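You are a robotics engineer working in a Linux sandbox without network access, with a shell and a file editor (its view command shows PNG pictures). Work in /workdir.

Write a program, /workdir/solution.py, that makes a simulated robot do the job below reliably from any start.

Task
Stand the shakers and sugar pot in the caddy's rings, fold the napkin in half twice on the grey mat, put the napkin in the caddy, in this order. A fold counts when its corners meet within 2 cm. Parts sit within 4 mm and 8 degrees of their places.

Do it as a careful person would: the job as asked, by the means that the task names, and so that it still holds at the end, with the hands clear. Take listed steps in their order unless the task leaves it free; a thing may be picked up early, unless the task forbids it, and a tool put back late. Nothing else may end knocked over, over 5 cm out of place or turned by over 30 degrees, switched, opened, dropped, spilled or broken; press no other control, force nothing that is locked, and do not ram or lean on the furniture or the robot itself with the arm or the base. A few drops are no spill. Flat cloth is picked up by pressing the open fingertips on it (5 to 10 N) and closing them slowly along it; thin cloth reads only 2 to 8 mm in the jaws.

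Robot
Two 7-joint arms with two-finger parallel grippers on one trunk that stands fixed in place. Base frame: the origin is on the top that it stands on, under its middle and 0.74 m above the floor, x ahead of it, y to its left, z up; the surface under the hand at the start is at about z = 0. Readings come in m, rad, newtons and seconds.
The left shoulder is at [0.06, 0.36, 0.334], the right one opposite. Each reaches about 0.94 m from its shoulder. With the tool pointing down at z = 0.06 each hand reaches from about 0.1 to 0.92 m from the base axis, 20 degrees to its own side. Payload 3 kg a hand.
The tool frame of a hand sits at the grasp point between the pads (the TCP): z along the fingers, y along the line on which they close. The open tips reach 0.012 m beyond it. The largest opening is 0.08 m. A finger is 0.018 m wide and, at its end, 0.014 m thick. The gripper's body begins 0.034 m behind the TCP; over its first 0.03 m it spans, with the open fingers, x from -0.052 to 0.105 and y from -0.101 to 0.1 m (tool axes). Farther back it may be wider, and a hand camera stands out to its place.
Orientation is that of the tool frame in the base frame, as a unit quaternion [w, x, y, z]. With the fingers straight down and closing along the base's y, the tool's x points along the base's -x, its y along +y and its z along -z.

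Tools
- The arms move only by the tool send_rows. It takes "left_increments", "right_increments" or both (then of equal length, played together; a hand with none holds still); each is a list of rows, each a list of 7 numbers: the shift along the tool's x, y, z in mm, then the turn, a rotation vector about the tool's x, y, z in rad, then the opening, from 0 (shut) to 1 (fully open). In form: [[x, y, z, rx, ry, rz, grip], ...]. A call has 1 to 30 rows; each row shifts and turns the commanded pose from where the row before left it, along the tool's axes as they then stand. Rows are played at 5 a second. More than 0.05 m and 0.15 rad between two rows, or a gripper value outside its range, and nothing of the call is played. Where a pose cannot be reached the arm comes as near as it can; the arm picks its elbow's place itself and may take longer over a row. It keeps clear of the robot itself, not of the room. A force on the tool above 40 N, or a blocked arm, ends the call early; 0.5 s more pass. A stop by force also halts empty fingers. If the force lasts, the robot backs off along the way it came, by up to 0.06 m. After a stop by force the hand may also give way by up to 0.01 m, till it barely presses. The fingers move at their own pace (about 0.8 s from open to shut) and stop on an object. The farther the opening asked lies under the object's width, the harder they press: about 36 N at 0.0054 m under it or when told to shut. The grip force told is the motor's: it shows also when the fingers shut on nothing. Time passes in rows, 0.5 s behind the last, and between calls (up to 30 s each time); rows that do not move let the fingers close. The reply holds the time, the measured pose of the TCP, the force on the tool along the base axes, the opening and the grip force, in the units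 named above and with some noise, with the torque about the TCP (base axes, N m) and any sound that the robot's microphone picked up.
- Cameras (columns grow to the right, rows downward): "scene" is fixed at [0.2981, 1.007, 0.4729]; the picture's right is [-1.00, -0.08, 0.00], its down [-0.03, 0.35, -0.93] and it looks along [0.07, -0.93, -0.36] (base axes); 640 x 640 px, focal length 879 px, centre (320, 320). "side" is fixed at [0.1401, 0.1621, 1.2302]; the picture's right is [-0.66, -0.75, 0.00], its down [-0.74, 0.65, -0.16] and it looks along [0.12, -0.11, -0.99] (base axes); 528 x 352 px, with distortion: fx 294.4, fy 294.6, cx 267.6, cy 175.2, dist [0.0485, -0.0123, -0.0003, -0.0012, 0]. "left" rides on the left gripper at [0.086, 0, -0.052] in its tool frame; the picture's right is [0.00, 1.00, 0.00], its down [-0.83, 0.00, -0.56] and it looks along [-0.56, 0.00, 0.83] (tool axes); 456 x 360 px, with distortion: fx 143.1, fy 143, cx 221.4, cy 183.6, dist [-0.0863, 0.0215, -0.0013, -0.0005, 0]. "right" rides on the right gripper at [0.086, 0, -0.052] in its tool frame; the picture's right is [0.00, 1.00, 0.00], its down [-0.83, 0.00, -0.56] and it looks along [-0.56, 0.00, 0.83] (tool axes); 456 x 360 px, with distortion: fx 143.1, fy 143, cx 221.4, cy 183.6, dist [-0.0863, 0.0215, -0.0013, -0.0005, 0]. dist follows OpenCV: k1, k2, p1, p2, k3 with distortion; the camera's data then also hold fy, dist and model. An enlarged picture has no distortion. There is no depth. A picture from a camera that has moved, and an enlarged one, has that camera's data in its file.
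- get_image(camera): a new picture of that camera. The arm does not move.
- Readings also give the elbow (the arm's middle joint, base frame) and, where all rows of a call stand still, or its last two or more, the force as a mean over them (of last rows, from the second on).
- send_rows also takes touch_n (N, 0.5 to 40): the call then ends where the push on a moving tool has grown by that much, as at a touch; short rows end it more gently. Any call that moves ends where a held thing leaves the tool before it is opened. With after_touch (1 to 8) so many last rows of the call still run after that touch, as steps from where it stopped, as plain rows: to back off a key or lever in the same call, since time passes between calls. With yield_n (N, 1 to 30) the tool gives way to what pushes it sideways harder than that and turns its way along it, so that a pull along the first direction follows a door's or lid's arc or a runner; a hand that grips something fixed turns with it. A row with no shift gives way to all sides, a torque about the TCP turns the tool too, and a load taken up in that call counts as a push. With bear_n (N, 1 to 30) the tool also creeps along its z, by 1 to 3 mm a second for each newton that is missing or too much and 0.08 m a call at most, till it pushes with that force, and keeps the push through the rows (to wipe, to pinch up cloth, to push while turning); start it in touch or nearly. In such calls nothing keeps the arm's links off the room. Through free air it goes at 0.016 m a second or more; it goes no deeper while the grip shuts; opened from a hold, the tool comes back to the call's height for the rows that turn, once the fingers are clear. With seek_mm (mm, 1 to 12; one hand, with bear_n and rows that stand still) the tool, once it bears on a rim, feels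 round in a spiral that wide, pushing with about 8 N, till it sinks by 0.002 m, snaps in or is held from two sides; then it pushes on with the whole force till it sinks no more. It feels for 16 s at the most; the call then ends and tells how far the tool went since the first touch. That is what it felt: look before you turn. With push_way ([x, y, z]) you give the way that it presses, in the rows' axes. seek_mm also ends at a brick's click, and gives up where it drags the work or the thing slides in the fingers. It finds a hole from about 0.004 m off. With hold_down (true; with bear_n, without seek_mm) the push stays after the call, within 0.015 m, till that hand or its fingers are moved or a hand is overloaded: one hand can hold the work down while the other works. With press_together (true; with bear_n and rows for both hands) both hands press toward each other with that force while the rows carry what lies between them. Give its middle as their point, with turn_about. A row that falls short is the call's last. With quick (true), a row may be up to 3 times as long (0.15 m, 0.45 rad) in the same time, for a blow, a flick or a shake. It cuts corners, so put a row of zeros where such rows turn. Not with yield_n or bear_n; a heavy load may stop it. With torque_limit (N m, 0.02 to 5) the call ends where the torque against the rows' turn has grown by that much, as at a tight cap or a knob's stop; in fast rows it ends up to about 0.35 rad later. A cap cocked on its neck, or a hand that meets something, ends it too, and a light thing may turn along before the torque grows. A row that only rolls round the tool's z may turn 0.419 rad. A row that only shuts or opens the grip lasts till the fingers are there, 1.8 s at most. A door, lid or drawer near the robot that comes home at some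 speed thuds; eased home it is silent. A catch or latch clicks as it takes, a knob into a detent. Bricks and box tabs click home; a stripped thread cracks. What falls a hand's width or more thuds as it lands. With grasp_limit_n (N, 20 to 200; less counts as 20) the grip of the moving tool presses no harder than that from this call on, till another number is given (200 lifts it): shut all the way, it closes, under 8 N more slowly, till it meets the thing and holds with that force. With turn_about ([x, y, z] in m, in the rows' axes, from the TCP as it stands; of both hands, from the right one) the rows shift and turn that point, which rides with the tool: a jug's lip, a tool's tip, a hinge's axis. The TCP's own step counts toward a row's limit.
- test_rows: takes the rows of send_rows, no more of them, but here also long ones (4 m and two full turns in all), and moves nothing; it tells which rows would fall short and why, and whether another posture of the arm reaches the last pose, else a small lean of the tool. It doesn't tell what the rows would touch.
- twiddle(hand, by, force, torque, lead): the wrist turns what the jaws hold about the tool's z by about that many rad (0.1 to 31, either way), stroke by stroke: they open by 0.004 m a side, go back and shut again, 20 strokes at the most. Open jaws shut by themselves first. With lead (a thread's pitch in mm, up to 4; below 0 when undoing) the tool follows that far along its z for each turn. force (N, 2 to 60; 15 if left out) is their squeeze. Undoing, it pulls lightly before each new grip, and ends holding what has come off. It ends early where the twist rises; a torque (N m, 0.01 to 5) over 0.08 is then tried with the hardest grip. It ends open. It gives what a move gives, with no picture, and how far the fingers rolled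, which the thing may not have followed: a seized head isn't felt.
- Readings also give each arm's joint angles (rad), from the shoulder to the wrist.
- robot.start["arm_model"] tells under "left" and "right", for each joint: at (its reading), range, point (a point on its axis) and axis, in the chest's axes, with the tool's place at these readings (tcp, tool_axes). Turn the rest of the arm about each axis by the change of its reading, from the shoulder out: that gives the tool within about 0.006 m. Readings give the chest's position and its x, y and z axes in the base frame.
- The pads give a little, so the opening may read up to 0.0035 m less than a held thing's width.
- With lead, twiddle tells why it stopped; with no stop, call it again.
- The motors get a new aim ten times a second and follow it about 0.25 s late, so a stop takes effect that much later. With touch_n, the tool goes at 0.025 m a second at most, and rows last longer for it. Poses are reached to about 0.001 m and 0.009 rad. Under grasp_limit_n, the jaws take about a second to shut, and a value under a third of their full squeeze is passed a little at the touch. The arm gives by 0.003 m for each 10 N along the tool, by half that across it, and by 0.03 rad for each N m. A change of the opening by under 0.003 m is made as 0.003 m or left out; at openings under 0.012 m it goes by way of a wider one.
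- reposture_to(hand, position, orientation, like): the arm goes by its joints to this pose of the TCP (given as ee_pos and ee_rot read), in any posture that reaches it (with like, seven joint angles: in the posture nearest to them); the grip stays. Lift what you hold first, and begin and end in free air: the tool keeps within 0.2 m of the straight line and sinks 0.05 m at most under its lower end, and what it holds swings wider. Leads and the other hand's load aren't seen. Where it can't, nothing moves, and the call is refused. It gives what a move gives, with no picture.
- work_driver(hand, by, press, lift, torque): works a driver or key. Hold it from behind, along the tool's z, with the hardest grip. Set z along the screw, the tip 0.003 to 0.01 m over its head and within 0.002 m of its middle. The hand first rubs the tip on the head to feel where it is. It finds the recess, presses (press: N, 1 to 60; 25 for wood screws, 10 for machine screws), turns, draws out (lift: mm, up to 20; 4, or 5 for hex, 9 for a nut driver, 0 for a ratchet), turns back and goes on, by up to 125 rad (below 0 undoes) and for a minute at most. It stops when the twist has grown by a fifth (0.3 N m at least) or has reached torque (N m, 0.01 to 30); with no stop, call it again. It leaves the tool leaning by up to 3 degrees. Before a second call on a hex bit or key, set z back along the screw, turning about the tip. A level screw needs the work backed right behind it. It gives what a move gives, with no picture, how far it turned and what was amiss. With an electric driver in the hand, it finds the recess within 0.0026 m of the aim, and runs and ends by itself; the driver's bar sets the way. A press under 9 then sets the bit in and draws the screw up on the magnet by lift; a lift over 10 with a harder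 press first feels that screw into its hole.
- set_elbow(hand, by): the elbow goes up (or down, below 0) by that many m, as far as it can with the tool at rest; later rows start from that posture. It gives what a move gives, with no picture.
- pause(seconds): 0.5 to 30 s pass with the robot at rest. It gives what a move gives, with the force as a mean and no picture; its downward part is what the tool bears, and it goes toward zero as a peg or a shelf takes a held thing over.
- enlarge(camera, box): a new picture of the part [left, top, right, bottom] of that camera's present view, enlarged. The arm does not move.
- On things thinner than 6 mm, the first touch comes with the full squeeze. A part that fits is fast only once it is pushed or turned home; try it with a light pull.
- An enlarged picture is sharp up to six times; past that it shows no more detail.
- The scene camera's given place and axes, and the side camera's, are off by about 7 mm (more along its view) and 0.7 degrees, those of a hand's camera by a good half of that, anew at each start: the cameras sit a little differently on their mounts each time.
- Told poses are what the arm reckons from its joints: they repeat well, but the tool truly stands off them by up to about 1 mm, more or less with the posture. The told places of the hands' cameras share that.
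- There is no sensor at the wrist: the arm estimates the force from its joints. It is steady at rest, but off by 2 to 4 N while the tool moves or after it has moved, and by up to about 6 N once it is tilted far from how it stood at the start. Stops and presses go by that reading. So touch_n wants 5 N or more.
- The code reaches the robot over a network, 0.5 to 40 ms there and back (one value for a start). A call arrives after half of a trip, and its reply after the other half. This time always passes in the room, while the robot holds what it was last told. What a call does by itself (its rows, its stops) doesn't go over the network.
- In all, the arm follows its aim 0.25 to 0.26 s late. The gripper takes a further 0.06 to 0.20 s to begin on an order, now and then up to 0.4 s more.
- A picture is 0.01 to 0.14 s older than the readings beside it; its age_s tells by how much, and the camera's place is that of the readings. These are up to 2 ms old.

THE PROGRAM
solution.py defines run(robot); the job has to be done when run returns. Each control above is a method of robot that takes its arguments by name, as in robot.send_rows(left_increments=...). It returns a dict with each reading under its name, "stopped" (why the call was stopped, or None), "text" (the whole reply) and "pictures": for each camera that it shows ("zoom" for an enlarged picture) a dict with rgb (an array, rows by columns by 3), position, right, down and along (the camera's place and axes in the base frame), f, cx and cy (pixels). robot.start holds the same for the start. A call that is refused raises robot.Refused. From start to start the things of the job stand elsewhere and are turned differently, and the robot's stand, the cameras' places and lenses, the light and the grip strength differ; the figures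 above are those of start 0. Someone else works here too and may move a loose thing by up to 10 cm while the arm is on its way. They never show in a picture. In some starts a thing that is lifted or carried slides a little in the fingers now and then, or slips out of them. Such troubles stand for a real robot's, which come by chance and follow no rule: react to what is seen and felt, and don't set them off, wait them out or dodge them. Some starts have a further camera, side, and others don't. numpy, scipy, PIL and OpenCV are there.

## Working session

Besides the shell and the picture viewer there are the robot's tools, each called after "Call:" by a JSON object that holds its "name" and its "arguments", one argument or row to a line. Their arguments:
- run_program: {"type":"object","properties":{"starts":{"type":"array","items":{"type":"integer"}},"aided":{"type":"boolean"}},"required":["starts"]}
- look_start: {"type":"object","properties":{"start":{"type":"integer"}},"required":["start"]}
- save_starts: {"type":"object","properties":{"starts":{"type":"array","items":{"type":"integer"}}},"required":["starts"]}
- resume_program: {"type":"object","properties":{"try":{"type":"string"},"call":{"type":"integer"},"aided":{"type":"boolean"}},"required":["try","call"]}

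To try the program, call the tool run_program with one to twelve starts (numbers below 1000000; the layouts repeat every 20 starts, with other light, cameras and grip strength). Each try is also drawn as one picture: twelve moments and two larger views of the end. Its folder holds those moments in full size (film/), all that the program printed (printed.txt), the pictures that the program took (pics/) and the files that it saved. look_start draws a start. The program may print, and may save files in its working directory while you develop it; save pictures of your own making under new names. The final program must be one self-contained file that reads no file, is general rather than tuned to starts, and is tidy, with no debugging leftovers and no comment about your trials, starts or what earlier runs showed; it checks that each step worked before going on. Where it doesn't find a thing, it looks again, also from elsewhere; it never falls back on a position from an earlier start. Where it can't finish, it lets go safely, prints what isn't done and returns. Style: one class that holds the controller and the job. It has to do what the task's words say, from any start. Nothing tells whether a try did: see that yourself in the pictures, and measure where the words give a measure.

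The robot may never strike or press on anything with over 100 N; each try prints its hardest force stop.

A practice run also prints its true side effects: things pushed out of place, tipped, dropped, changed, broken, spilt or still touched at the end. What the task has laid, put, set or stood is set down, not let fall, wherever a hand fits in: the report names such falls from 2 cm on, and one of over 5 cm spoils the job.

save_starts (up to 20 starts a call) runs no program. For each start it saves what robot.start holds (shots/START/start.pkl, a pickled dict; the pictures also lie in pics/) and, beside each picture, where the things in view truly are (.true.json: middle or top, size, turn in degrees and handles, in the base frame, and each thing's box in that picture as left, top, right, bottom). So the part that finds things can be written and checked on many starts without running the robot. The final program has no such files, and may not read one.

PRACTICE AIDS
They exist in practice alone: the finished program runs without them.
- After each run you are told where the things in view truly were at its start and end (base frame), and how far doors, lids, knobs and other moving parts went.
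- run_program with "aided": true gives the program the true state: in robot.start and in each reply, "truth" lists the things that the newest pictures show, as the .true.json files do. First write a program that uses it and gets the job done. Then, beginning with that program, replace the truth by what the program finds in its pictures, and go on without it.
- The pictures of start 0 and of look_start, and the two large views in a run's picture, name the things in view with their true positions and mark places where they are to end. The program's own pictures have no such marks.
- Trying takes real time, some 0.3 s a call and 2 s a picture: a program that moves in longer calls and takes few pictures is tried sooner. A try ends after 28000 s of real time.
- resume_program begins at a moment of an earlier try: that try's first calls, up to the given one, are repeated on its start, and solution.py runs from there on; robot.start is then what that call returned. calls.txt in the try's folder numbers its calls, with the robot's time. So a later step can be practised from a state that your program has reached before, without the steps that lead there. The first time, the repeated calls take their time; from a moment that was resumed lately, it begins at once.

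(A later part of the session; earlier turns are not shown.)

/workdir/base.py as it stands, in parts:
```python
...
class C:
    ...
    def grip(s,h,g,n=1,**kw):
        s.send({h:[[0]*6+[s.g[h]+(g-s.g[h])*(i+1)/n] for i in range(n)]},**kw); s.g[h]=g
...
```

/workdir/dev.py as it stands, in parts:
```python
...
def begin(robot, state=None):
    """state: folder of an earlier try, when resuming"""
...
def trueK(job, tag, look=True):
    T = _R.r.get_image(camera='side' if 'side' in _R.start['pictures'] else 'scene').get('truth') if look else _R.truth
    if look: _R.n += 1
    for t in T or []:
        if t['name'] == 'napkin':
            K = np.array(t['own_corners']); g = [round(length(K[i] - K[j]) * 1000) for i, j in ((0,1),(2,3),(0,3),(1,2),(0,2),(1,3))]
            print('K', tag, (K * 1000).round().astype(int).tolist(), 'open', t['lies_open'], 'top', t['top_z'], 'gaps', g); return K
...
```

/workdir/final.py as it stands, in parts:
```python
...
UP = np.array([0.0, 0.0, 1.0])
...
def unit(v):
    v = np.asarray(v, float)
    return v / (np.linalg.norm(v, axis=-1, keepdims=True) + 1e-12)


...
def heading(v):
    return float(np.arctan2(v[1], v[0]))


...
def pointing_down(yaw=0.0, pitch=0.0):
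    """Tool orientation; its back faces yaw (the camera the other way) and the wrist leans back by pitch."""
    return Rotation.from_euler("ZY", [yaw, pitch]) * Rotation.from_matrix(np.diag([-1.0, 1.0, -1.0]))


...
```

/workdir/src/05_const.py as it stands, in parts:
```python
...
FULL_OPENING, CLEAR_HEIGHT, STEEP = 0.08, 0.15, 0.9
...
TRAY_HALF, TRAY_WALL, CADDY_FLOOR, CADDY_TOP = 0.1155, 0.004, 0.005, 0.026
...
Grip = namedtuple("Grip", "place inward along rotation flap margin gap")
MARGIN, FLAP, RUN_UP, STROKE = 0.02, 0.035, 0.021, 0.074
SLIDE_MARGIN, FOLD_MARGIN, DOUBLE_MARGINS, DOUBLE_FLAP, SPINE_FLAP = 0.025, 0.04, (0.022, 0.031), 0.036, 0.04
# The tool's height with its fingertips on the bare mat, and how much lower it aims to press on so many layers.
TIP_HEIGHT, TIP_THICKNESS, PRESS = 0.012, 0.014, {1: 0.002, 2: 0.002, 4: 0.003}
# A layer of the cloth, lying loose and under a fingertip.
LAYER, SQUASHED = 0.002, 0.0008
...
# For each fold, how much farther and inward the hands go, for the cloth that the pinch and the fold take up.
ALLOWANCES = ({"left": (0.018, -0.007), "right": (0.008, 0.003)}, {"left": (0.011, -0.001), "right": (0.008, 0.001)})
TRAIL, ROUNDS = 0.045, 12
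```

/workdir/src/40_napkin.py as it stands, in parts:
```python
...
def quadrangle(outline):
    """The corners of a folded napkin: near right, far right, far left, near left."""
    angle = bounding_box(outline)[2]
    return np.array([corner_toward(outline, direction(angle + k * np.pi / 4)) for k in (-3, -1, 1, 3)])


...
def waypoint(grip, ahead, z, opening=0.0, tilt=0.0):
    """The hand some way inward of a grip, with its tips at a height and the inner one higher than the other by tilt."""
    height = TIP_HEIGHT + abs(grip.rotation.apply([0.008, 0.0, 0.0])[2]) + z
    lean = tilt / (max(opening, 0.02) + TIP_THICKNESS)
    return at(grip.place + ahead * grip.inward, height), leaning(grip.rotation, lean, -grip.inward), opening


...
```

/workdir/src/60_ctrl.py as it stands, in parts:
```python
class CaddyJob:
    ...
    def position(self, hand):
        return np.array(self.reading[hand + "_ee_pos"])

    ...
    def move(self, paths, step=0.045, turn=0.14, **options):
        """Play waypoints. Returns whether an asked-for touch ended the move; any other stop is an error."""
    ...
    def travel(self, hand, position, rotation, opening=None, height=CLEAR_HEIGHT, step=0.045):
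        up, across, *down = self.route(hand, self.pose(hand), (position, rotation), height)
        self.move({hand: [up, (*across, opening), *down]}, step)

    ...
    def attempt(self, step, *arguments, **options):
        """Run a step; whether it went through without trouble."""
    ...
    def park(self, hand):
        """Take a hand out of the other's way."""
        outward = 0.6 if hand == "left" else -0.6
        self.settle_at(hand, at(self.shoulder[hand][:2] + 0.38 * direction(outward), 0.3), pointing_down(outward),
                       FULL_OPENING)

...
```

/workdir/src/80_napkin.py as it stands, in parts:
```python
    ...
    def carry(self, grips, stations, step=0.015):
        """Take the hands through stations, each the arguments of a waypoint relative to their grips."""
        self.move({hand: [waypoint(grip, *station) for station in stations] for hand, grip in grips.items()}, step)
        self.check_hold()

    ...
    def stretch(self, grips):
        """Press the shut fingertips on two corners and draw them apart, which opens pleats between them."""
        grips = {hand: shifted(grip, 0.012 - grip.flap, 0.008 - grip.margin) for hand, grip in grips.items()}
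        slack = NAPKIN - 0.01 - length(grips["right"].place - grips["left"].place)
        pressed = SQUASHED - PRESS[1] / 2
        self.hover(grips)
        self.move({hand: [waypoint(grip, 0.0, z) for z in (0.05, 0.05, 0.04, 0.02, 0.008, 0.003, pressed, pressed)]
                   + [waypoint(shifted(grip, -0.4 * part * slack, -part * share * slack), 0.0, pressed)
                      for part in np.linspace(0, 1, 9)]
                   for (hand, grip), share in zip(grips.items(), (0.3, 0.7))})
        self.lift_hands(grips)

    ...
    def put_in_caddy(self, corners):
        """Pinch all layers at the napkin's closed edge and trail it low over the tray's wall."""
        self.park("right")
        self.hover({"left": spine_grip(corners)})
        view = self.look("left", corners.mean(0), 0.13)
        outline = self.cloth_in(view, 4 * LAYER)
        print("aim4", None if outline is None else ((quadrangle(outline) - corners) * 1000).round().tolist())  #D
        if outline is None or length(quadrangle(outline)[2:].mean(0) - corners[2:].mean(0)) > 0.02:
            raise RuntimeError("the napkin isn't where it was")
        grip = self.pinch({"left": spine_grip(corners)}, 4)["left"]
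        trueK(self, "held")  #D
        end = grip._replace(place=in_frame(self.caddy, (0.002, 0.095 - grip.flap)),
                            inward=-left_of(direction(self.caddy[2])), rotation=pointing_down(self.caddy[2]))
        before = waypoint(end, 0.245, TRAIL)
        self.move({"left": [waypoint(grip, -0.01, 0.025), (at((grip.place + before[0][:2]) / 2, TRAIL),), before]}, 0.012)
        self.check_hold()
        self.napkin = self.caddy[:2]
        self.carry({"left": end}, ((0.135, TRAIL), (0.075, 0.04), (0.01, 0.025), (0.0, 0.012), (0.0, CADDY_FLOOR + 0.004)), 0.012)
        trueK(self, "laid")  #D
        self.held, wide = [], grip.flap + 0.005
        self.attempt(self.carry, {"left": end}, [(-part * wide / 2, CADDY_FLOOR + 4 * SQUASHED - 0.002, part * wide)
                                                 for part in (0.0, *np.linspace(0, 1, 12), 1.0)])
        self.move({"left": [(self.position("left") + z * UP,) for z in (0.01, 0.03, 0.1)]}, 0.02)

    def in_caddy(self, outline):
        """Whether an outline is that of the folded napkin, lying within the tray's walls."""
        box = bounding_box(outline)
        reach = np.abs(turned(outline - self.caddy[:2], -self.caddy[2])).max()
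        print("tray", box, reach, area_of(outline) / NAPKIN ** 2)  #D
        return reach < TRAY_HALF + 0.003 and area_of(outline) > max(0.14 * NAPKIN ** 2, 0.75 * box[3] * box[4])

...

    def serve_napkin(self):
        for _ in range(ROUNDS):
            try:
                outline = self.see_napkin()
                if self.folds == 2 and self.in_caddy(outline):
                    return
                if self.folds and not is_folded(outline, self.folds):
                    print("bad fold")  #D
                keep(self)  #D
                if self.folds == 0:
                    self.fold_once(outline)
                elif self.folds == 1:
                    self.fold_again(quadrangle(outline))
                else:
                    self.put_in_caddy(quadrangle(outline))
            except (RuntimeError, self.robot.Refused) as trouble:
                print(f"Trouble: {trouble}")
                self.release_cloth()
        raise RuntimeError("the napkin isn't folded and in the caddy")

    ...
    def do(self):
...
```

```bash
cd /workdir; cat src/40_napkin.py src/10_geom.py; cat dev.py
```

```text
# ---------------------------------------------------------------- the napkin

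def cloth_mask(view):
    """The pixels that have the napkin's yellow."""
    tint = tints(view, 0.7)
    return (tint[..., 1] > 0.42) & (tint[..., 0] < 0.1 + 0.2 * tint[..., 1])


def hide_caddy(view, mask, caddy):
    """A mask without the pixels that the caddy's rings and walls cover, or their mirror image in its floor."""
    mask, side = np.uint8(mask), 2 * TRAY_HALF + 0.006
    boxes = [(*in_frame(caddy, (-0.145, 0.0)), caddy[2], 0.072, 0.212)]
    boxes += [(*caddy[:2] + (TRAY_HALF - TRAY_WALL / 2) * direction(angle), angle, TRAY_WALL + 0.006, side)
              for angle in caddy[2] + np.arange(4) * np.pi / 2]
    for box in boxes:
        corners = np.concatenate([at(rectangle(box), z) for z in (2 * CADDY_FLOOR - CADDY_TOP, CADDY_TOP)])
        cv2.fillConvexPoly(mask, cv2.convexHull(np.int32(project(view, corners).round().clip(-5000, 5000))), 0)
    return mask > 0


def outline_of(view, mask, z):
    """The rim of the largest patch of a mask, laid on a level plane: anticlockwise, a point to the millimetre."""
    patch = largest_blob(opened(closed(mask, 1), 1))
    if patch.sum() < 300:
        return None
    fine = cv2.resize(cv2.GaussianBlur(np.float32(patch), (0, 0), 0.7), None, fx=2, fy=2) > 0.5
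    rim = max(cv2.findContours(np.uint8(fine), cv2.RETR_EXTERNAL, cv2.CHAIN_APPROX_NONE)[0], key=len)[:, 0]
    rim = on_plane(view, ndimage.gaussian_filter1d(rim / 2 - 0.25, 1.5, axis=0, mode="wrap"), z)
    rim = rim if cv2.contourArea(np.float32(rim), True) > 0 else rim[::-1]
    along = np.r_[0.0, np.cumsum(np.linalg.norm(np.diff(rim, axis=0), axis=1))]
    return np.stack([np.interp(np.arange(0, along[-1], 0.001), along, axis) for axis in rim.T], 1)


def area_of(outline):
    return cv2.contourArea(np.float32(outline))


def corners_of(outline):
    """The outline's sharp points and blunt extremes, each with its inward direction and how like a corner it is."""
    def bend(span):
        ahead, behind = np.roll(outline, -span, 0) - outline, outline - np.roll(outline, span, 0)
        return wrap(np.arctan2(*ahead.T[::-1]) - np.arctan2(*behind.T[::-1]))

    def leg(index, way):
        points = outline[(index + way * np.arange(4, 26)) % len(outline)]
        return points.mean(0), unit(points[-6:].mean(0) - points[:6].mean(0))

    sharpness = bend(10) + bend(24)
    hull = cv2.convexHull(np.float32(outline))
    corners = []
    for index in np.flatnonzero((sharpness == ndimage.maximum_filter1d(sharpness, 50, mode="wrap")) & (sharpness > 1.3)):
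        (a, ahead), (b, behind) = leg(index, 1), leg(index, -1)
        angle = np.arccos(np.clip(ahead @ behind, -1, 1))
        inward, point = unit(ahead + behind), outline[index]
        blunt = 0.01
        if 0.6 < angle < 2.4:
            meet = a + np.linalg.solve(np.array([ahead, -behind]).T, b - a)[0] * ahead
            blunt = length(meet - point)
            point = meet if blunt < 0.004 else point
        sunk = max(0.0, cv2.pointPolygonTest(hull, tuple(point), True))
        flaws = np.array([(angle - np.pi / 2) / 0.6, (bend(45)[index] - np.pi / 2) / 0.9, blunt / 0.006, sunk / 0.02])
        if flaws @ flaws < 2.0:
            corners.append(Corner(point, inward, np.exp(-flaws @ flaws), index))
    for outward in direction(bounding_box(outline)[2] + np.array([1, 3, 5, 7]) * np.pi / 4):
        index = np.argmax(outline @ outward)
        if all(length(corner.point - outline[index]) > 0.035 for corner in corners):
            corners.append(Corner(outline[index], -outward, 0.0, index))
    return corners


def corner_toward(outline, outward):
    """Where the edges meet at the corner that lies farthest in a direction, whatever the tip itself does."""
    tip = np.argmax(outline @ outward)
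    legs = [outline[(tip + way * np.arange(14, 60)) % len(outline)] for way in (1, -1)]
    ways = [unit(leg[-15:].mean(0) - leg[:15].mean(0)) for leg in legs]
    if abs(ways[0] @ ways[1]) > 0.6:
        return outline[tip]
    reach = np.linalg.solve(np.array([ways[0], -ways[1]]).T, legs[1].mean(0) - legs[0].mean(0))[0]
    return legs[0].mean(0) + reach * ways[0]


def quadrangle(outline):
    """The corners of a folded napkin: near right, far right, far left, near left."""
    angle = bounding_box(outline)[2]
    return np.array([corner_toward(outline, direction(angle + k * np.pi / 4)) for k in (-3, -1, 1, 3)])


def sides_of(points):
    return np.linalg.norm(np.roll(points, -1, 0) - points, axis=1)


def is_flat(corners, share):
    """Whether the napkin lies open, with four good corners as far apart as they can be."""
    points = np.array([corner.point for corner in sorted(corners, key=lambda c: c.index) if corner.merit > 0.4])
    return share > 0.92 and len(points) == 4 and sides_of(points).min() > NAPKIN - 0.02


def is_folded(outline, folds):
    """Whether an outline is that of the napkin folded in half once or twice, with its corners together."""
    corners = quadrangle(outline)
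    excess = sides_of(corners) - NAPKIN * np.array([1 / folds, 0.5] * 2)
    print("shape", folds, (corners * 1000).round().astype(int).tolist(), (excess * 1000).round(), round(area_of(outline) / area_of(corners), 3))  #D
    return -0.03 < excess.min() and excess.max() < 0.025 and abs(area_of(outline) / area_of(corners) - 1) < 0.1


def edge_offset(view, point, outward, z, reach=0.025):
    """How far beyond a point the cloth ends, over a finger's width; None if it doesn't end within reach."""
    out = np.arange(-reach, reach, 0.0005)
    band = point + out[:, None] * outward + np.linspace(-0.008, 0.008, 9)[:, None, None] * left_of(outward)
    cloth = sample(np.float32(cloth_mask(view)), project(view, at(band, z))) > 0.5
    ends = [out[np.flatnonzero(row)[-1]] for row in cloth if row.any() and not row[-1]]
    return float(np.median(ends)) if len(ends) > 4 else None


def shifted(grip, inward=0.0, along=0.0):
    return grip._replace(place=grip.place + inward * grip.inward + along * grip.along)


def back_to_back(grips):
    """Grips close together, with the hands' backs facing and their wrists leant apart as far as they need."""
    pitch = np.interp(length(grips["right"].place - grips["left"].place), (0.1, 0.16), (0.36, 0.2))
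    return {hand: grip._replace(rotation=pointing_down(heading(grip.along), -pitch - more))
            for (hand, grip), more in zip(grips.items(), (0.02, -0.02))}


def far_edge_grips(corners):
    """Grips at the far edge of the halved napkin. Its left end, a loop that stands high, is told from the other corners."""
    left = corners[1] + corners[3] - corners[0]
    ends = (left + (corners[2] - left) * [0.4, 1.0], corners[1])
    along = unit(ends[1] - ends[0])
    inward = -left_of(along)
    return back_to_back({hand: Grip(end + way * margin * along + DOUBLE_FLAP * inward, inward, way * along, None,
                                    DOUBLE_FLAP, margin, DOUBLE_FLAP + RUN_UP)
                         for hand, end, way, margin in zip(HANDS, ends, (1, -1), DOUBLE_MARGINS)})


def spine_grip(corners):
    """A grip on all layers of the twice folded napkin, at the middle of its left edge."""
    along = unit(corners[2] - corners[3])
    return Grip(corners[2:].mean(0) - SPINE_FLAP * left_of(along), -left_of(along), along,
                pointing_down(heading(along)), SPINE_FLAP, NAPKIN / 4, SPINE_FLAP + RUN_UP)


def over_edge(grips, ends):
    """The same grips, moved so that the edge which they hold will end on a line between two points."""
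    along, (left, right) = unit(ends[1] - ends[0]), grips.values()
    span = min(length(right.place - left.place), length(ends[1] - ends[0]) - left.margin - right.margin)
    middle = np.mean(ends, 0) + (left.margin - right.margin) / 2 * along
    return {hand: grip._replace(place=middle + way * span / 2 * along + grip.flap * left_of(along),
                                inward=-left_of(along), along=-way * along,
                                rotation=Rotation.from_euler("z", heading(-way * along) - heading(grip.along)) * grip.rotation)
            for (hand, grip), way in zip(grips.items(), (-1, 1))}


def waypoint(grip, ahead, z, opening=0.0, tilt=0.0):
    """The hand some way inward of a grip, with its tips at a height and the inner one higher than the other by tilt."""
    height = TIP_HEIGHT + abs(grip.rotation.apply([0.008, 0.0, 0.0])[2]) + z
    lean = tilt / (max(opening, 0.02) + TIP_THICKNESS)
    return at(grip.place + ahead * grip.inward, height), leaning(grip.rotation, lean, -grip.inward), opening


def astride(grip, layers=1, part=1.0, z=0.0):
    """The waypoint with the inner fingertip pressed on the cloth, and the outer one a part of its gap away."""
    step = SQUASHED * layers
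    return waypoint(grip, -part * grip.gap / 2, 0.6 * step - PRESS[layers] + z, part * grip.gap, step)


# ---------------------------------------------------------------- geometry

def unit(v):
    v = np.asarray(v, float)
    return v / (np.linalg.norm(v, axis=-1, keepdims=True) + 1e-12)


def length(v):
    return float(np.linalg.norm(v))


def heading(v):
    return float(np.arctan2(v[1], v[0]))


def direction(angle):
    return np.stack([np.cos(angle), np.sin(angle)], -1)


def left_of(v):
    return np.array([-v[1], v[0]])


def wrap(angle):
    return (angle + np.pi) % (2 * np.pi) - np.pi


def at(xy, z):
    """Points of the plane, put at a height."""
    xy = np.asarray(xy, float)[..., :2]
    return np.concatenate([xy, np.broadcast_to(z, xy.shape[:-1])[..., None]], -1)


def pointing_down(yaw=0.0, pitch=0.0):
    """Tool orientation; its back faces yaw (the camera the other way) and the wrist leans back by pitch."""
    return Rotation.from_euler("ZY", [yaw, pitch]) * Rotation.from_matrix(np.diag([-1.0, 1.0, -1.0]))


def leaning(rot, angle, toward):
    """The same tool orientation with the wrist leant toward a level direction."""
    return Rotation.from_rotvec(angle * at(left_of(unit(toward)), 0.0)) * rot


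def in_frame(frame, local):
    """Base-frame place of points given in a level frame (x, y, angle)."""
    along = direction(frame[2])
    local = np.asarray(local, float)
    return frame[:2] + local[..., :1] * along + local[..., 1:] * left_of(along)


def turned(v, angle):
    return in_frame(np.array([0.0, 0.0, angle]), v)


def rectangle(box):
    """Corners, anticlockwise, of (x, y, angle, length, width)."""
    along = direction(box[2])
    signs = np.array([[-1, -1], [1, -1], [1, 1], [-1, 1]]) / 2
    return np.array(box[:2]) + signs[:, :1] * box[3] * along + signs[:, 1:] * box[4] * left_of(along)


def bounding_box(points):
    """Smallest (x, y, angle, length, width) round some points, with the angle nearest to the base's x."""
    centre, size, angle = cv2.minAreaRect(np.float32(points) * 1000)
    quarters = round(angle / 90)
    size = size[::-1] if quarters % 2 else size
    return np.array([centre[0] / 1000, centre[1] / 1000, np.radians(angle - 90 * quarters),
                     size[0] / 1000, size[1] / 1000])


# ================= dev harness
import pickle, time, builtins, traceback, sys
np.set_printoptions(precision=4, suppress=True, linewidth=220)
_LOG = None
_R = None
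def print(*a):
    global _LOG
    if _LOG is None: _LOG = open('log.txt', 'w')
    builtins.print('[%d %.0fs]' % (_R.n, _R.t), *a, file=_LOG, flush=True)
def say(*a): builtins.print(*a)
class Proxy:
    def __init__(s, robot):
        global _R
        _R = s; s.r = robot; s.start = robot.start; s.Refused = robot.Refused; s.n = 0; s.t = 0; s.truth = robot.start.get('truth'); s.job = None
    def __getattr__(s, name):
        f = getattr(s.r, name)
        def call(**k):
            r = f(**k); s.n += 1; s.t = r.get('t', s.t)
            if r.get('truth'): s.truth = r['truth']
            if r.get('stopped') and 'limit' in r['stopped']: print('STOP', [(np.round(r[h+'_ft_force']).tolist(), np.round(r[h+'_ee_pos'],3).tolist(), r[h+'_grip_width'], np.round(r[h+'_joint angles'],2).tolist()) for h in HANDS if h in r['stopped']])
            if name != 'test_rows':
                extra = [l for l in r['text'].split('\n') if l and not l.startswith(('left_', 'right_', 'chest', 't:', 'left joints', 'right joints', 'stops so far', 'zoom', 'picture'))]
                if extra and name not in ('enlarge', 'get_image'): print('   >>', sys._getframe(2).f_code.co_name, ' | '.join(extra)[:230])
            elif 'fall short' in r['text']: print('   test', r['text'][:110])
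            for cam, p in r.get('pictures', {}).items():
                j = s.job
                pickle.dump({**p, 'truth': r.get('truth'), 'hand': k.get('camera'), 'mount': j.mount.get(k.get('camera'), np.zeros(6)), 'mat': j.mat, 'caddy': j.caddy,
                             'poses': {h: (j.position(h), j.rotation(h).as_matrix(), j.width(h)) for h in HANDS}}, open('p%03d.pkl' % s.n, 'wb'))
                print('   pic', k.get('camera'), sys._getframe(2).f_code.co_name, sys._getframe(1).f_code.co_name)
            return r
        return call
def begin(robot, state=None):
    """state: folder of an earlier try, when resuming"""
    P = Proxy(robot)
    if state:
        st = pickle.load(open(state + '/state.pkl', 'rb')); P.start = pickle.load(open(state + '/start.pkl', 'rb'))
    job = CaddyJob(P); P.job = job
    if state:
        job.__dict__.update(st); job.reading = P.pause(seconds=0.5)
        job.opening = {h: (job.width(h) if job.width(h) > 0.008 else 0.0) for h in HANDS}
    pickle.dump({k: v for k, v in P.start.items()}, open('start.pkl', 'wb'))
    return job
def keep(job):
    pickle.dump({k: v for k, v in job.__dict__.items() if k not in ('robot', 'reading', 'opening', 'lens')}, open('state.pkl', 'wb')); print('KEEP')
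def guarded(f):
    def run(robot):
        try: f(robot)
        except Exception:
            print(traceback.format_exc()); say('EXC', traceback.format_exc().strip().split('\n')[-1][:110])
    return run
def trueK(job, tag, look=True):
    T = _R.r.get_image(camera='side' if 'side' in _R.start['pictures'] else 'scene').get('truth') if look else _R.truth
    if look: _R.n += 1
    for t in T or []:
        if t['name'] == 'napkin':
            K = np.array(t['own_corners']); g = [round(length(K[i] - K[j]) * 1000) for i, j in ((0,1),(2,3),(0,3),(1,2),(0,2),(1,3))]
            print('K', tag, (K * 1000).round().astype(int).tolist(), 'open', t['lies_open'], 'top', t['top_z'], 'gaps', g); return K
def skip_things(job):
    job.find_workplace(); job.locate_caddy(); job.filled = {0, 1, 2}
def snap(job, point, half, cam='scene'):
    v = make_view(_R.start['pictures'][cam]); c = project(v, np.array(point, float)); r = v['f'] * half / length(point - v['eye'])
    size = np.array(v['rgb'].shape[1::-1]); box = np.r_[np.clip(c - r, 0, size - 20), np.clip(c + r, 20, size)]
    job.robot.enlarge(camera=cam, box=box.astype(int).tolist())
def between(job): return (job.position('left') + job.position('right')) / 2
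def variant(first):
    import os
    return max(int(d[:3]) for d in os.listdir('/workdir/runs') if d[:3].isdigit() and os.path.exists('/workdir/runs/' + d + '/calls.txt')) + 1 - first
def layout(job):
    import json
    T = [t['centre'][:2] for t in _R.start['truth'] if t['name'] in ('shaker', 'sugar pot')]
    def d(k):
        S = [t['centre'][:2] for f in ('scene', 'left', 'right') for t in json.load(open('/workdir/shots/%d/pics/000_%s.true.json' % (k, f)))['things'] if t['name'] in ('shaker', 'sugar pot')]
        return sum(min(length(np.subtract(a, b)) for b in S) for a in T)
    return min(range(20), key=d)
def both(job, tag, grips):
    for hand in grips: job.look(hand, job.position(hand)[:2], 0.06, 0.02)
    trueK(job, tag, False); print('tcp', [job.position(h).tolist() for h in HANDS])
```

```bash
cd /workdir; cat src/70_stand.py; cat st.py s10.py ov.py
```

```text
    # ------------------------------------------------------------ the shakers and the pot

    def locate_caddy(self):
        for centre in ((0.42, 0.1), (0.42, 0.28), (0.42, -0.08)):
            view = self.look_from_above("right", np.array(centre), 0.36)
            rough = find_caddy(view)
            if rough is None:
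                continue
            caddy, match = fit_caddy(self.look("right", in_frame(rough, (-0.03, 0.0)), 0.17, CADDY_TOP), rough, 0.01, 0.05)
            if match > 0.58:
                self.caddy = caddy
                return
        raise RuntimeError("the caddy wasn't found")

    def ring_place(self, ring):
        return in_frame(self.caddy, RINGS[ring][1])

    def seated(self, ring):
        return Thing(RINGS[ring][0], self.ring_place(ring), None, CADDY_FLOOR)

    def fence(self):
        """How far ahead the hands may go: little beyond the mat and the caddy."""
        return max(rectangle(self.mat)[:, 0].max(), self.caddy[0] + TRAY_HALF) + 0.05

    def survey(self):
        """Find the shakers and the pot that aren't in the rings yet."""
        wanted = [kind for ring, (kind, _, _) in enumerate(RINGS) if ring not in self.filled]
        views = []
        for hand, centre, shift in SURVEY_POSES:
            self.park(OTHER[hand])
            views.append(self.look_from_above(hand, np.array(centre), 0.25, shift, pitch=0.45, top=THING_TOP))
            if len(views) > 1:
                self.loose = find_things(views, wanted, [self.ring_place(ring) for ring in self.filled])
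                if len(self.loose) == len(wanted):
                    return

    def posts(self, taken):
        """What a hand must keep clear of: the robot's own parts, the caddy and the things but for one."""
        posts = [(0.0, 0.0, 0.08, 0.0, 0.14)]
        posts += [(*self.ring_place(ring), bore + RING_WALL, 0.0, CADDY_TOP) for ring, (_, _, bore) in enumerate(RINGS)]
        rim = rectangle((*self.caddy, *[2 * TRAY_HALF - 0.01] * 2))
        posts += [(*point, 0.007, 0.0, CADDY_TOP) for a, b in zip(rim, np.roll(rim, 1, 0))
                  for point in np.linspace(a, b, 14, endpoint=False)]
        for x, y, z in self.shoulder.values():
            posts += [(x, y, 0.075, 0.0, z), (x, y, 0.13, z - 0.07, z + 0.1)]
        for thing in self.loose + [self.seated(ring) for ring in self.filled]:
            radius = THINGS[thing.kind]["radius"]
            if thing is not taken and thing.yaw is None:
                posts.append((*thing.place, radius, 0.0, THING_TOP + thing.floor))
            elif thing is not taken:
                posts += [(*thing.place + k * direction(thing.yaw), radius, 0.0, 2 * radius) for k in (-0.035, 0.0, 0.01)]
        return posts

    def hand_yaws(self, hand, position, pitch, opening, posts, yaws=None):
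        """Those of some yaws with which a hand can go to a place along its fingers, as (merit, yaw)."""
        points, fence, options = hand_points(opening), self.fence(), []
        for yaw in np.arange(24) * np.pi / 12 if yaws is None else yaws:
            rotation = pointing_down(yaw, pitch)
            if all(self.reaches(hand, backed_off(position, rotation, back), rotation) for back in (0, 0.1)):
                passed = [backed_off(position, rotation, back) + rotation.apply(points) for back in (0, 0.03, 0.06, 0.1)]
                room = clearance(np.concatenate(passed), posts, fence)
                if room > 0.002:
                    turn = abs(wrap(yaw - self.bearing(hand, position)))
                    options.append((min(room, 0.012) + 0.1 * min(room, 0.04) - 0.0012 * turn, yaw))
        return options

    def side_spot(self):
        return self.mat[:2] + [0.03, 0.1]

    def goals(self, hand, thing, pitch, yaw, posts):
        """Where a thing, taken with this pitch and yaw, can be put next, as (merit, thing as put, tool rotation).

        A standing thing goes into a ring. A fallen one is stood up on the mat if it is held steeply enough,
        else laid there so that it can be.
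        """
        opening = 2 * THINGS[thing.kind]["radius"] + 0.014
        if thing.yaw is None:
            ends = [(-0.002 * ring, self.seated(ring), pitch) for ring in range(len(RINGS))
                    if RINGS[ring][0] == thing.kind and ring not in self.filled]
        else:
            upright = Thing(thing.kind, self.side_spot(), None, 0.0)
            ends = [(0.05, upright, pitch - np.pi / 2) if pitch == STEEP else (0.0, upright._replace(yaw=0.0), pitch)]
        goals = []
        for bonus, put, last_pitch in ends:
            for merit, last_yaw in self.hand_yaws(hand, hold_point(put), last_pitch, opening, posts):
                if put.yaw is not None:
                    put = put._replace(yaw=thing.yaw + last_yaw - yaw)
                    merit += 0.01 * np.sin(put.yaw)
                goals.append((merit + bonus, put, pointing_down(last_yaw, last_pitch)))
        return sorted(goals, key=lambda goal: -goal[0])[:2]

    def carrying_way(self, hand, thing, taking, goal, posts):
        """The lowest way, to above a goal, on which hand and load pass over the napkin and clear all else."""
        grasp, shape = hold_point(thing), THINGS[thing.kind]
        load = [girdle(thing, UP, shape["radius"], z, np.arange(8) * np.pi / 4)[0] for z in (0.0, 0.035, 0.07)]
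        points = np.r_[hand_points(2 * shape["radius"]), taking.inv().apply(np.concatenate(load) - grasp)]
        for height in max(grasp[2], goal[0][2] - CADDY_FLOOR) + np.array([0.048, 0.07, 0.095]):
            for short in (0.0, 0.09):
                way = self.route(hand, (grasp, taking), (goal[0] - [short, 0.0, 0.0], goal[1]), height)[:3]
                way += [(at(goal[0], height), goal[1])] * bool(short)
                if clearance(swept(points, way), posts, self.fence()) > 0.006:
                    return way
        return None

    def plan_transfer(self, thing):
        """A hand, its rotation, its way and the thing as put down, for moving a thing; None if there are none."""
        posts, grasp, plans = self.posts(thing), hold_point(thing), []
        opening = 2 * THINGS[thing.kind]["radius"] + 0.026
        if thing.yaw is None:
            grips = [(pitch, None) for pitch in (0.0, 0.2, -0.2, -0.4, -0.6)]
        else:
            grips = [(pitch, [yaw]) for pitch in (0.0, 0.3, 0.6, -0.2) for yaw in (thing.yaw, thing.yaw + np.pi)]
            grips.append((STEEP, [thing.yaw]))
        for hand in HANDS:
            for pitch, yaws in grips:
                options = self.hand_yaws(hand, grasp, pitch, opening, posts, yaws)
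                for gain, put, setting in self.goals(hand, thing, pitch, options[0][1], posts) if options else ():
                    plans += [(merit + gain - 0.006 * abs(pitch), hand, pointing_down(yaw, pitch), put, setting)
                              for merit, yaw in options]
        for _, hand, taking, put, setting in sorted(plans, key=lambda plan: -plan[0])[:60]:
            goal = (hold_point(put), setting)
            way = self.carrying_way(hand, thing, taking, goal, posts)
            if way:
                self.park(OTHER[hand])
                coming = self.route(hand, self.pose(hand), (backed_off(grasp, taking), taking), CLEAR_HEIGHT)
                if self.feasible({hand: coming + [(grasp,)] + way + [goal, (backed_off(*goal),)]}):
                    return hand, taking, way, put
        return None

    def inspect(self, hand, thing, rotation):
        """The thing's pose as seen from where the hand is about to take it."""
        self.travel(hand, backed_off(hold_point(thing), rotation), rotation, 2 * THINGS[thing.kind]["radius"] + 0.026)
        seen, edges, band = fit_thing([self.look(hand, thing.place, 0.07, THING_TOP)], thing, 0.045, ANY_YAW)
        print("inspect", seen, edges, band)  #D
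        if edges[0] < 0.56 or edges[0] + band[0] < 0.72:
            raise RuntimeError(f"the {thing.kind} isn't where it was")
        return seen

    def take_thing(self, hand, thing, rotation):
        grasp, diameter = hold_point(thing), 2 * THINGS[thing.kind]["radius"]
        if thing.yaw is not None:
            rotation = Rotation.from_euler("z", wrap(2 * (thing.yaw - yaw_of(rotation))) / 2) * rotation
            grasp = grasp + 0.002 * UP
        self.move({hand: [(backed_off(grasp, rotation, 0.05), rotation)]})
        if self.move({hand: [(grasp,)]}, touch_n=9) and length(self.position(hand) - grasp) > 0.012:
            raise RuntimeError(f"the hand met something on its way to the {thing.kind}")
        self.set_opening({hand: 0.0}, grasp_limit_n=40)
        if abs(self.width(hand) - diameter) > 0.007:
            raise RuntimeError(f"the {thing.kind} wasn't caught")
        self.held = [hand]

    def let_go(self, hand):
        self.set_opening({hand: min(FULL_OPENING, self.width(hand) + 0.016)})
        self.held = []
        self.move({hand: [(backed_off(*self.pose(hand), 0.05),), (backed_off(*self.pose(hand)),)]}, 0.025)

    def put_in_ring(self, hand, ring):
        kind, height = RINGS[ring][0], hold_point(self.seated(ring))[2]
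        self.check_caddy(hand, 0.005)
        self.move({hand: [(at(self.ring_place(ring), height + CADDY_TOP + 0.006),)]}, 0.02)
        self.lower(hand, height - 0.008)
        if self.position(hand)[2] > height + 0.013:
            self.move({hand: [(None,)] * 2}, bear_n=8, seek_mm=7)
        elif self.position(hand)[2] > height + 0.003:
            self.lower(hand, height - 0.004, 10)
        print("depth", self.position(hand)[2] - height)  #D
        if self.position(hand)[2] > height + 0.013:
            raise RuntimeError(f"the {kind} didn't go into its ring")
        self.let_go(hand)
        if not self.check_caddy(hand, 0.005) or not self.ring_holds(hand, ring):
            self.caddy = None
            raise RuntimeError(f"the {kind} doesn't stand in its ring")
        self.filled.add(ring)

    def check_caddy(self, hand, reach):
        """Refine the caddy's pose from where the hand is; whether it is seen there."""
        view = self.look(hand, in_frame(self.caddy, (-0.11, 0.0)), np.array([0.08, 0.13]), CADDY_TOP)
        caddy, match = fit_caddy(view, self.caddy, reach, 0.016)
        print("caddy", caddy, match)  #D
        if match > 0.56:
            self.caddy = caddy
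        return match > 0.56

    def ring_holds(self, hand, ring):
        thing = self.seated(ring)
        seen, edges, _ = fit_thing([self.look(hand, thing.place, 0.05, THING_TOP)], thing, 0.008)
        print("seated", seen.place - thing.place, edges)  #D
        return edges[0] > 0.6 and length(seen.place - thing.place) < 0.005

    def move_one_thing(self):
        """Take the next loose thing a stage further: onto its foot, or into a ring."""
        for thing in sorted(self.loose, key=lambda thing: (length(thing.place - self.side_spot()) > 0.08,
                                                           thing.kind, -thing.place[0])):
            plan = self.plan_transfer(thing)
            if plan:
                break
        else:
            raise RuntimeError("no way to take the shakers or the pot was found")
        hand, taking, way, put = plan
        print("plan", thing, hand, round(yaw_of(taking), 2), way[0][0][2].round(3), len(way), put)  #D
        seen = self.inspect(hand, thing, taking)
        self.loose = [seen if other is thing else other for other in self.loose]
        if (length(seen.place - thing.place) > 0.01 or (seen.yaw is None) != (thing.yaw is None)
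                or (seen.yaw is not None and abs(wrap(seen.yaw - thing.yaw)) > 0.3)):
            return
        self.take_thing(hand, seen, taking)
        self.loose = [other for other in self.loose if other is not seen]
        self.move({hand: [(at(self.position(hand), way[0][0][2]),), *way[1:], (hold_point(put) + 0.04 * UP,)]}, 0.022)
        if put.floor:
            self.put_in_ring(hand, min(range(len(RINGS)), key=lambda ring: length(self.ring_place(ring) - put.place)))
        else:
            self.lower(hand, hold_point(put)[2] - 0.01)
            self.let_go(hand)
            self.loose.append(put)

    def stand_things(self):
        troubles = 0
        for _ in range(30):
            try:
                if self.caddy is None:
                    self.locate_caddy()
                if len(self.filled) == len(RINGS):
                    return
                if not self.loose:
                    self.survey()
                self.move_one_thing()
            except (RuntimeError, self.robot.Refused) as trouble:
                print(f"Trouble: {trouble}")
                troubles += 1
                self.loose = []
                self.withdraw()
                if troubles > 6:
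                    break
        raise RuntimeError("the shakers and the pot aren't all in their rings")

    def withdraw(self):
        """After a trouble: set down what is still held, on the mat if that can be reached, and lift the hands."""
        hands, self.held = self.held, []
        for hand in (hand for hand in hands if self.width(hand) > 0.02):
            spot = self.side_spot()
            self.attempt(self.move, {hand: [(backed_off(*self.pose(hand), 0.03),)]})
            self.attempt(self.travel, hand, at(spot, 0.1), self.rotation(hand), step=0.022)
            self.attempt(self.lower, hand, 0.012)
        for hand in HANDS:
            if self.position(hand)[2] < CLEAR_HEIGHT - 0.01:
                self.attempt(self.let_go, hand)
        self.park_both()

# st.py run: one line per start: pinch 1 (corner-tcp L,R) | fold 1 (B-A, C-D) | pinch 2 | fold 2 (B,C,D - A) | tray
import sys,glob,re,ast,numpy as np
f=lambda v:'(%d %d %d)'%tuple(np.round(v))
for d in sorted(glob.glob(f'/workdir/runs/{sys.argv[1]}'+'*'),key=lambda d:(d[:17],int(d.split('start')[1]))):
    L=open(d+'/log.txt').read().split('\n'); E=[]; s=d[23:]; tcp=None
    for l in L:
        m=re.search(r'K (\w+) (\[\[.*\]\])',l)
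        if m: E.append((m.group(1),np.array(ast.literal_eval(m.group(2))),tcp))
        if '] tcp ' in l: tcp=np.array(ast.literal_eval(l.split('tcp ')[1]))*1000
        if '] VAR' in l: s+=' '+re.sub(r'0\.0|[(), ]+',' ',l.split('VAR')[1]).replace('  ',' ').strip()+':'
    tags=[e[0] for e in E]; s+=' n%d'%tags.count('seen0')
    if 'seen1' in tags:
        i=len(tags)-1-tags[::-1].index('seen1'); h=max(j for j in range(i) if tags[j]=='held'); K,T=E[h][1:]
        B=np.argmin(np.linalg.norm(K-T[0],axis=1)); C=np.argmin(np.linalg.norm(K-T[1],axis=1)); A,D=sorted(set(range(4))-{B,C},key=lambda j:E[i][1][j,0])[:2]
        if '-p' in sys.argv: s+=' p'+f(K[B]-T[0])+f(K[C]-T[1])
        K=E[i][1]; s+=' F1'+f(K[B]-K[A])+f(K[C]-K[D])
        for t,K,T in E[i+1:]:
            sp=np.linalg.norm(K[:,None]-K,axis=2).max()
            if t=='held' and '-p' in sys.argv and sp>200: s+=' p'+f(K[C]-T[1])+f(K[D]-T[1])
            if t=='seen2': s+=' |'+''.join(f(K[j]-K[A]) for j in (B,C,D))+' %d'%sp
    tr=[l.split('Trouble:')[1][:60] for l in L if 'Trouble' in l]
    print(s,*(['T%d'%len(tr),tr[-1]] if tr else []))
# s10.py runs: B,C,D - A (x y) at each logged phase
import sys,glob,re,ast,numpy as np
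ph=lambda K:','.join('%d'%(K[j]-K[0])[0 if '-x' in sys.argv else 1] for j in (1,2,3))
for d in sorted(sum([glob.glob(f'/workdir/runs/{a}*') for a in sys.argv[1:]],[])):
    out=[]; o=None; s=d[14:]
    for l in open(d+'/log.txt'):
        m=re.search(r'K ([\w-]+) (\[\[.*\]\])',l)
        if '] VAR' in l: s+=l.split('VAR')[1].rstrip()
        if 'w pinch' in l and o is not None: out.append('w'+l.split('pinch ')[1].strip())
        if 'Trouble' in l: out.append('T')
        if m and (o is not None or m.group(1)=='seen2'):
            K=np.array(ast.literal_eval(m.group(2)))
            if o is None: o=K; first=True
            sp=np.linalg.norm(K[:,None]-K,axis=2).max()
            t=m.group(1)
            if t=='seen2': out.append('['+''.join('(%d %d)'%tuple((K[j]-K[0])[:2]) for j in (1,2,3))+' %d]'%sp+('' if first else ' at %d %d'%tuple(K[0,:2]))); first=False
            elif t=='held': out.append('push %d; '%(K-o)[:,1].mean()+ph(K))
            elif t!='end': out.append(ph(K))
    print(s,'\n    ',' '.join(out))
from lib import *
import re
# ov.py cols cell tag[:k[:back]],.. runs : top-down views with contrast, grid every 50 mm
cols,cell=int(sys.argv[1]),float(sys.argv[2]); ims=[]
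for run in sorted(sum([glob.glob('/workdir/runs/'+a) for a in sys.argv[4:]],[]),key=lambda d:(d[:17],int(d.split('start')[1]))):
    run=run.split('/')[-1]; L=open(f'/workdir/runs/{run}/log.txt').read().split('\n')
    for spec in sys.argv[3].split(','):
        tag,k,back=(spec.split(':')+['-1','1'][len(spec.split(':'))-1:])
        idx=[i for i,l in enumerate(L) if 'K '+tag in l]
        if not idx: continue
        n=[int(re.match(r'\[(\d+)',l).group(1)) for l in L[:idx[int(k)]] if '   pic ' in l][-int(back)]
        v=P(run,n); m=cloth_mask(v); o=outline_of(v,m,0.004); lo,hi=o.min(0)-0.012,o.max(0)+0.012
        im=np.float32(top(v,lo,hi,cell,0.004)); g=np.log(im.mean(2)+5); M=np.float32(sample(np.float32(m),project(v,at(floor_grid(lo,hi,cell),0.004)))>.5)
        bl=cv2.GaussianBlur(g*M,(0,0),.012/cell)/(cv2.GaussianBlur(M,(0,0),.012/cell)+1e-6); im=np.uint8(np.clip(140+600*(g-bl),0,255)*M); im=np.dstack([im]*3)
        px=lambda p:(int(round((p[1]-lo[1])/cell)),int(round((p[0]-lo[0])/cell)))
        for t in v['picture'].get('truth') or []:
            if t['name']=='napkin':
                for j,p in enumerate(on_plane(v,project(v,np.array(t['own_corners'])),0.004)): cv2.circle(im,px(p),3,[(255,0,255),(255,0,0),(0,0,255),(0,200,0)][j],-1)
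        for y in np.arange(-.6,.3,.05):
            for x in np.arange(.1,.7,.05): cv2.circle(im,px((x,y)),1,(0,255,255),-1)
        cv2.putText(im,run[9:]+':%d'%n,(3,12),0,.45,(255,255,0)); ims.append(im)
save(ims,cols)
```

```bash
cd /workdir; cp -r src /tmp/src_120; python3 - <<'E'
import re
def sub(f,a,b):
    s=open(f).read(); assert s.count(a)==1,(f,a,s.count(a)); open(f,'w').write(s.replace(a,b))
sub('src/05_const.py','''DOUBLE_FLAP, SPINE_FLAP = 0.025, 0.04, (0.022, 0.031), 0.036, 0.04
# The tool's height with its fingertips on the bare mat, and how much lower it aims to press on so many layers.
TIP_HEIGHT, TIP_THICKNESS, PRESS = 0.012, 0.014, {1: 0.002, 2: 0.002, 4: 0.003}''','''DOUBLE_FLAP, SPINE_FLAP = 0.025, 0.04, (0.022, 0.031), 0.036, 0.047
# The tool's height with its fingertips on the bare mat.
TIP_HEIGHT, TIP_THICKNESS = 0.012, 0.014
# To pinch so many layers: how much lower the tool aims, and how much higher the inner fingertip is than the outer.
PINCHES = {1: (0.0015, 0.0008), 2: (0.001, 0.0016), 4: (0.0025, 0.0005)}''')
sub('src/05_const.py','''ALLOWANCES = ({"left": (0.018, -0.007), "right": (0.008, 0.003)}, {"left": (0.011, -0.001), "right": (0.008, 0.001)})''','''ALLOWANCES = ({"left": (0.023, -0.007), "right": (0.012, 0.003)}, {"left": (0.011, 0.002), "right": (0.008, -0.002)})''')
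sub('src/40_napkin.py','''    step = SQUASHED * layers
    return waypoint(grip, -part * grip.gap / 2, 0.6 * step - PRESS[layers] + z, part * grip.gap, step)''','''    press, tilt = PINCHES[layers]
    return waypoint(grip, -part * grip.gap / 2, z - press, part * grip.gap, tilt)''')
sub('src/80_napkin.py','pressed = SQUASHED - PRESS[1] / 2','pressed = SQUASHED - 0.001')
sub('src/80_napkin.py','''        self.carry({"left": end}, ((0.135, TRAIL), (0.075, 0.04), (0.01, 0.025), (0.0, 0.012), (0.0, CADDY_FLOOR + 0.004)), 0.012)''','''        self.carry({"left": end}, ((0.128, TRAIL), (0.068, 0.04), (0.003, 0.025), (0.0, 0.012),
                                   (0.0, CADDY_FLOOR + 0.004)), 0.012)''')
sub('src/80_napkin.py','before = waypoint(end, 0.245, TRAIL)','before = waypoint(end, 0.238, TRAIL)')
sub('src/80_napkin.py','''    def in_caddy(self, outline):''','''    def smooth_in_caddy(self, corners):
        """Stroke the napkin's top layer out from its far edge, where the pinch has gathered it."""
        near, left = unit(corners[0] - corners[1]), unit(corners[2] - corners[1])
        self.park("right")
        for from_far, from_right, slant in ((0.025, 0.07, 0.25), (0.037, 0.035, 0.0)):
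            outward = unit(near - slant * left)
            pin = Grip(corners[1] + from_far * near + from_right * left, outward, None,
                       pointing_down(heading(outward) + np.pi / 2), 0.0, 0.0, 0.0)
            self.travel("left", *waypoint(pin, 0.0, 0.08), height=0.1)
            down = [(0.0, CADDY_FLOOR + z) for z in (0.04, 0.04, 0.02, 0.008, 0.003)]
            stroke = [(opening / 2, CADDY_FLOOR + 0.0002, opening, 0.001)
                      for opening in (0.0, *np.linspace(0.0, FULL_OPENING, 14), FULL_OPENING)]
            self.attempt(self.carry, {"left": pin}, down + stroke, 0.02)
            self.move({"left": [(self.position("left") + z * UP,) for z in (0.01, 0.03, 0.1)]}, 0.02)

    def in_caddy(self, outline):''')
sub('src/80_napkin.py','''                if self.folds == 2 and self.in_caddy(outline):
                    return
''','''                if self.folds == 2 and self.in_caddy(outline):
                    if smoothed:
                        return
                    self.smooth_in_caddy(quadrangle(outline))
                    smoothed = True
                    continue
''')
sub('src/80_napkin.py','''    def serve_napkin(self):
''','''    def serve_napkin(self):
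        smoothed = False
''')
E
grep -n "PRESS" src/*.py; cat > e.py <<'E'
@guarded
def run(robot):
    job = begin(robot); job.do(); trueK(job, "end")
E
sh mk.sh; cat lg.sh; cat lib.py | head -40
```

```text
# lg.sh run [from] [n] [width] [pattern]
grep -v "   pic \|changed by as much as was asked\|   cand\|^ \|Traceback" /workdir/runs/$1/log.txt | grep "${5:-.}" | tail -n +${2:-1} | sed "s/Thing(kind=//g; s/place=array//g; s/np.float64//g; s/floor=//g; s/array//g; s/, /,/g; s/ top .*//; s/  */ /g" | cut -c1-${4:-210} | head -${3:-40}
import glob,pickle,time,sys,json
for f in sorted(glob.glob('/workdir/src/[0-4]*.py')): exec(compile(open(f).read(),f,'exec'))
np.set_printoptions(precision=2,suppress=True,linewidth=200)
M18=pickle.load(open('/workdir/mounts018.pkl','rb'))
def V18(s,n):
    d=f'runs/018_start{s}'; p=pickle.load(open(f'/workdir/{d}/{n}.pkl','rb')); return make_view(p,M18[d][p['hand']])
def top(v,lo,hi,cell,z=0.0): return np.uint8(np.nan_to_num(sample(v['rgb'],project(v,at(floor_grid(lo,hi,cell),z)))))
def save(ims,cols,name='/workdir/v/m.png'):
    h=max(i.shape[0] for i in ims); w=max(i.shape[1] for i in ims)
    T=[np.pad(i if i.ndim==3 else np.dstack([i]*3),((0,h-i.shape[0]),(0,w-i.shape[1]),(0,0))) for i in ims]
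    while len(T)%cols: T.append(T[0]*0)
    cv2.imwrite(name,np.uint8(np.vstack([np.hstack(T[r:r+cols]) for r in range(0,len(T),cols)]))[...,::-1])
def P(run,n):
    p=pickle.load(open(f'/workdir/runs/{run}/p{n:03d}.pkl','rb')); return make_view(p,p['mount'])
def pics(run,tag=''):
    import re
    return [int(re.match(r'\[(\d+)',l).group(1)) for l in open(f'/workdir/runs/{run}/log.txt') if '   pic ' in l and tag in l]
def show_nap(v,lo,hi,cell=0.0012,z=0.002,hide=True,label=''):
    m=cloth_mask(v)
    if hide and v['picture'].get('caddy') is not None: m=hide_caddy(v,m,v['picture']['caddy'])
    o=outline_of(v,m,z); im=top(v,lo,hi,cell,z).copy()
    px=lambda p:(int(round((p[1]-lo[1])/cell)),int(round((p[0]-lo[0])/cell)))
    if o is not None:
        for p in o[::4]: cv2.circle(im,px(p),0,(255,0,0),-1)
        for c in corners_of(o):
            cv2.line(im,px(c.point),px(c.point+0.02*c.inward),(0,0,255),1); cv2.putText(im,'%d'%(100*c.merit),px(c.point-0.012*c.inward+[0.005,-0.01]),0,.4,(0,255,255))
        label+=' %.2f'%(area_of(o)/NAPKIN**2)
    for t in v['picture'].get('truth') or []:
        if t['name']=='napkin':
            for k in t['own_corners']: cv2.circle(im,px(k),2,(255,0,255),-1)
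    cv2.putText(im,label,(3,12),0,.45,(255,255,255)); return im
```

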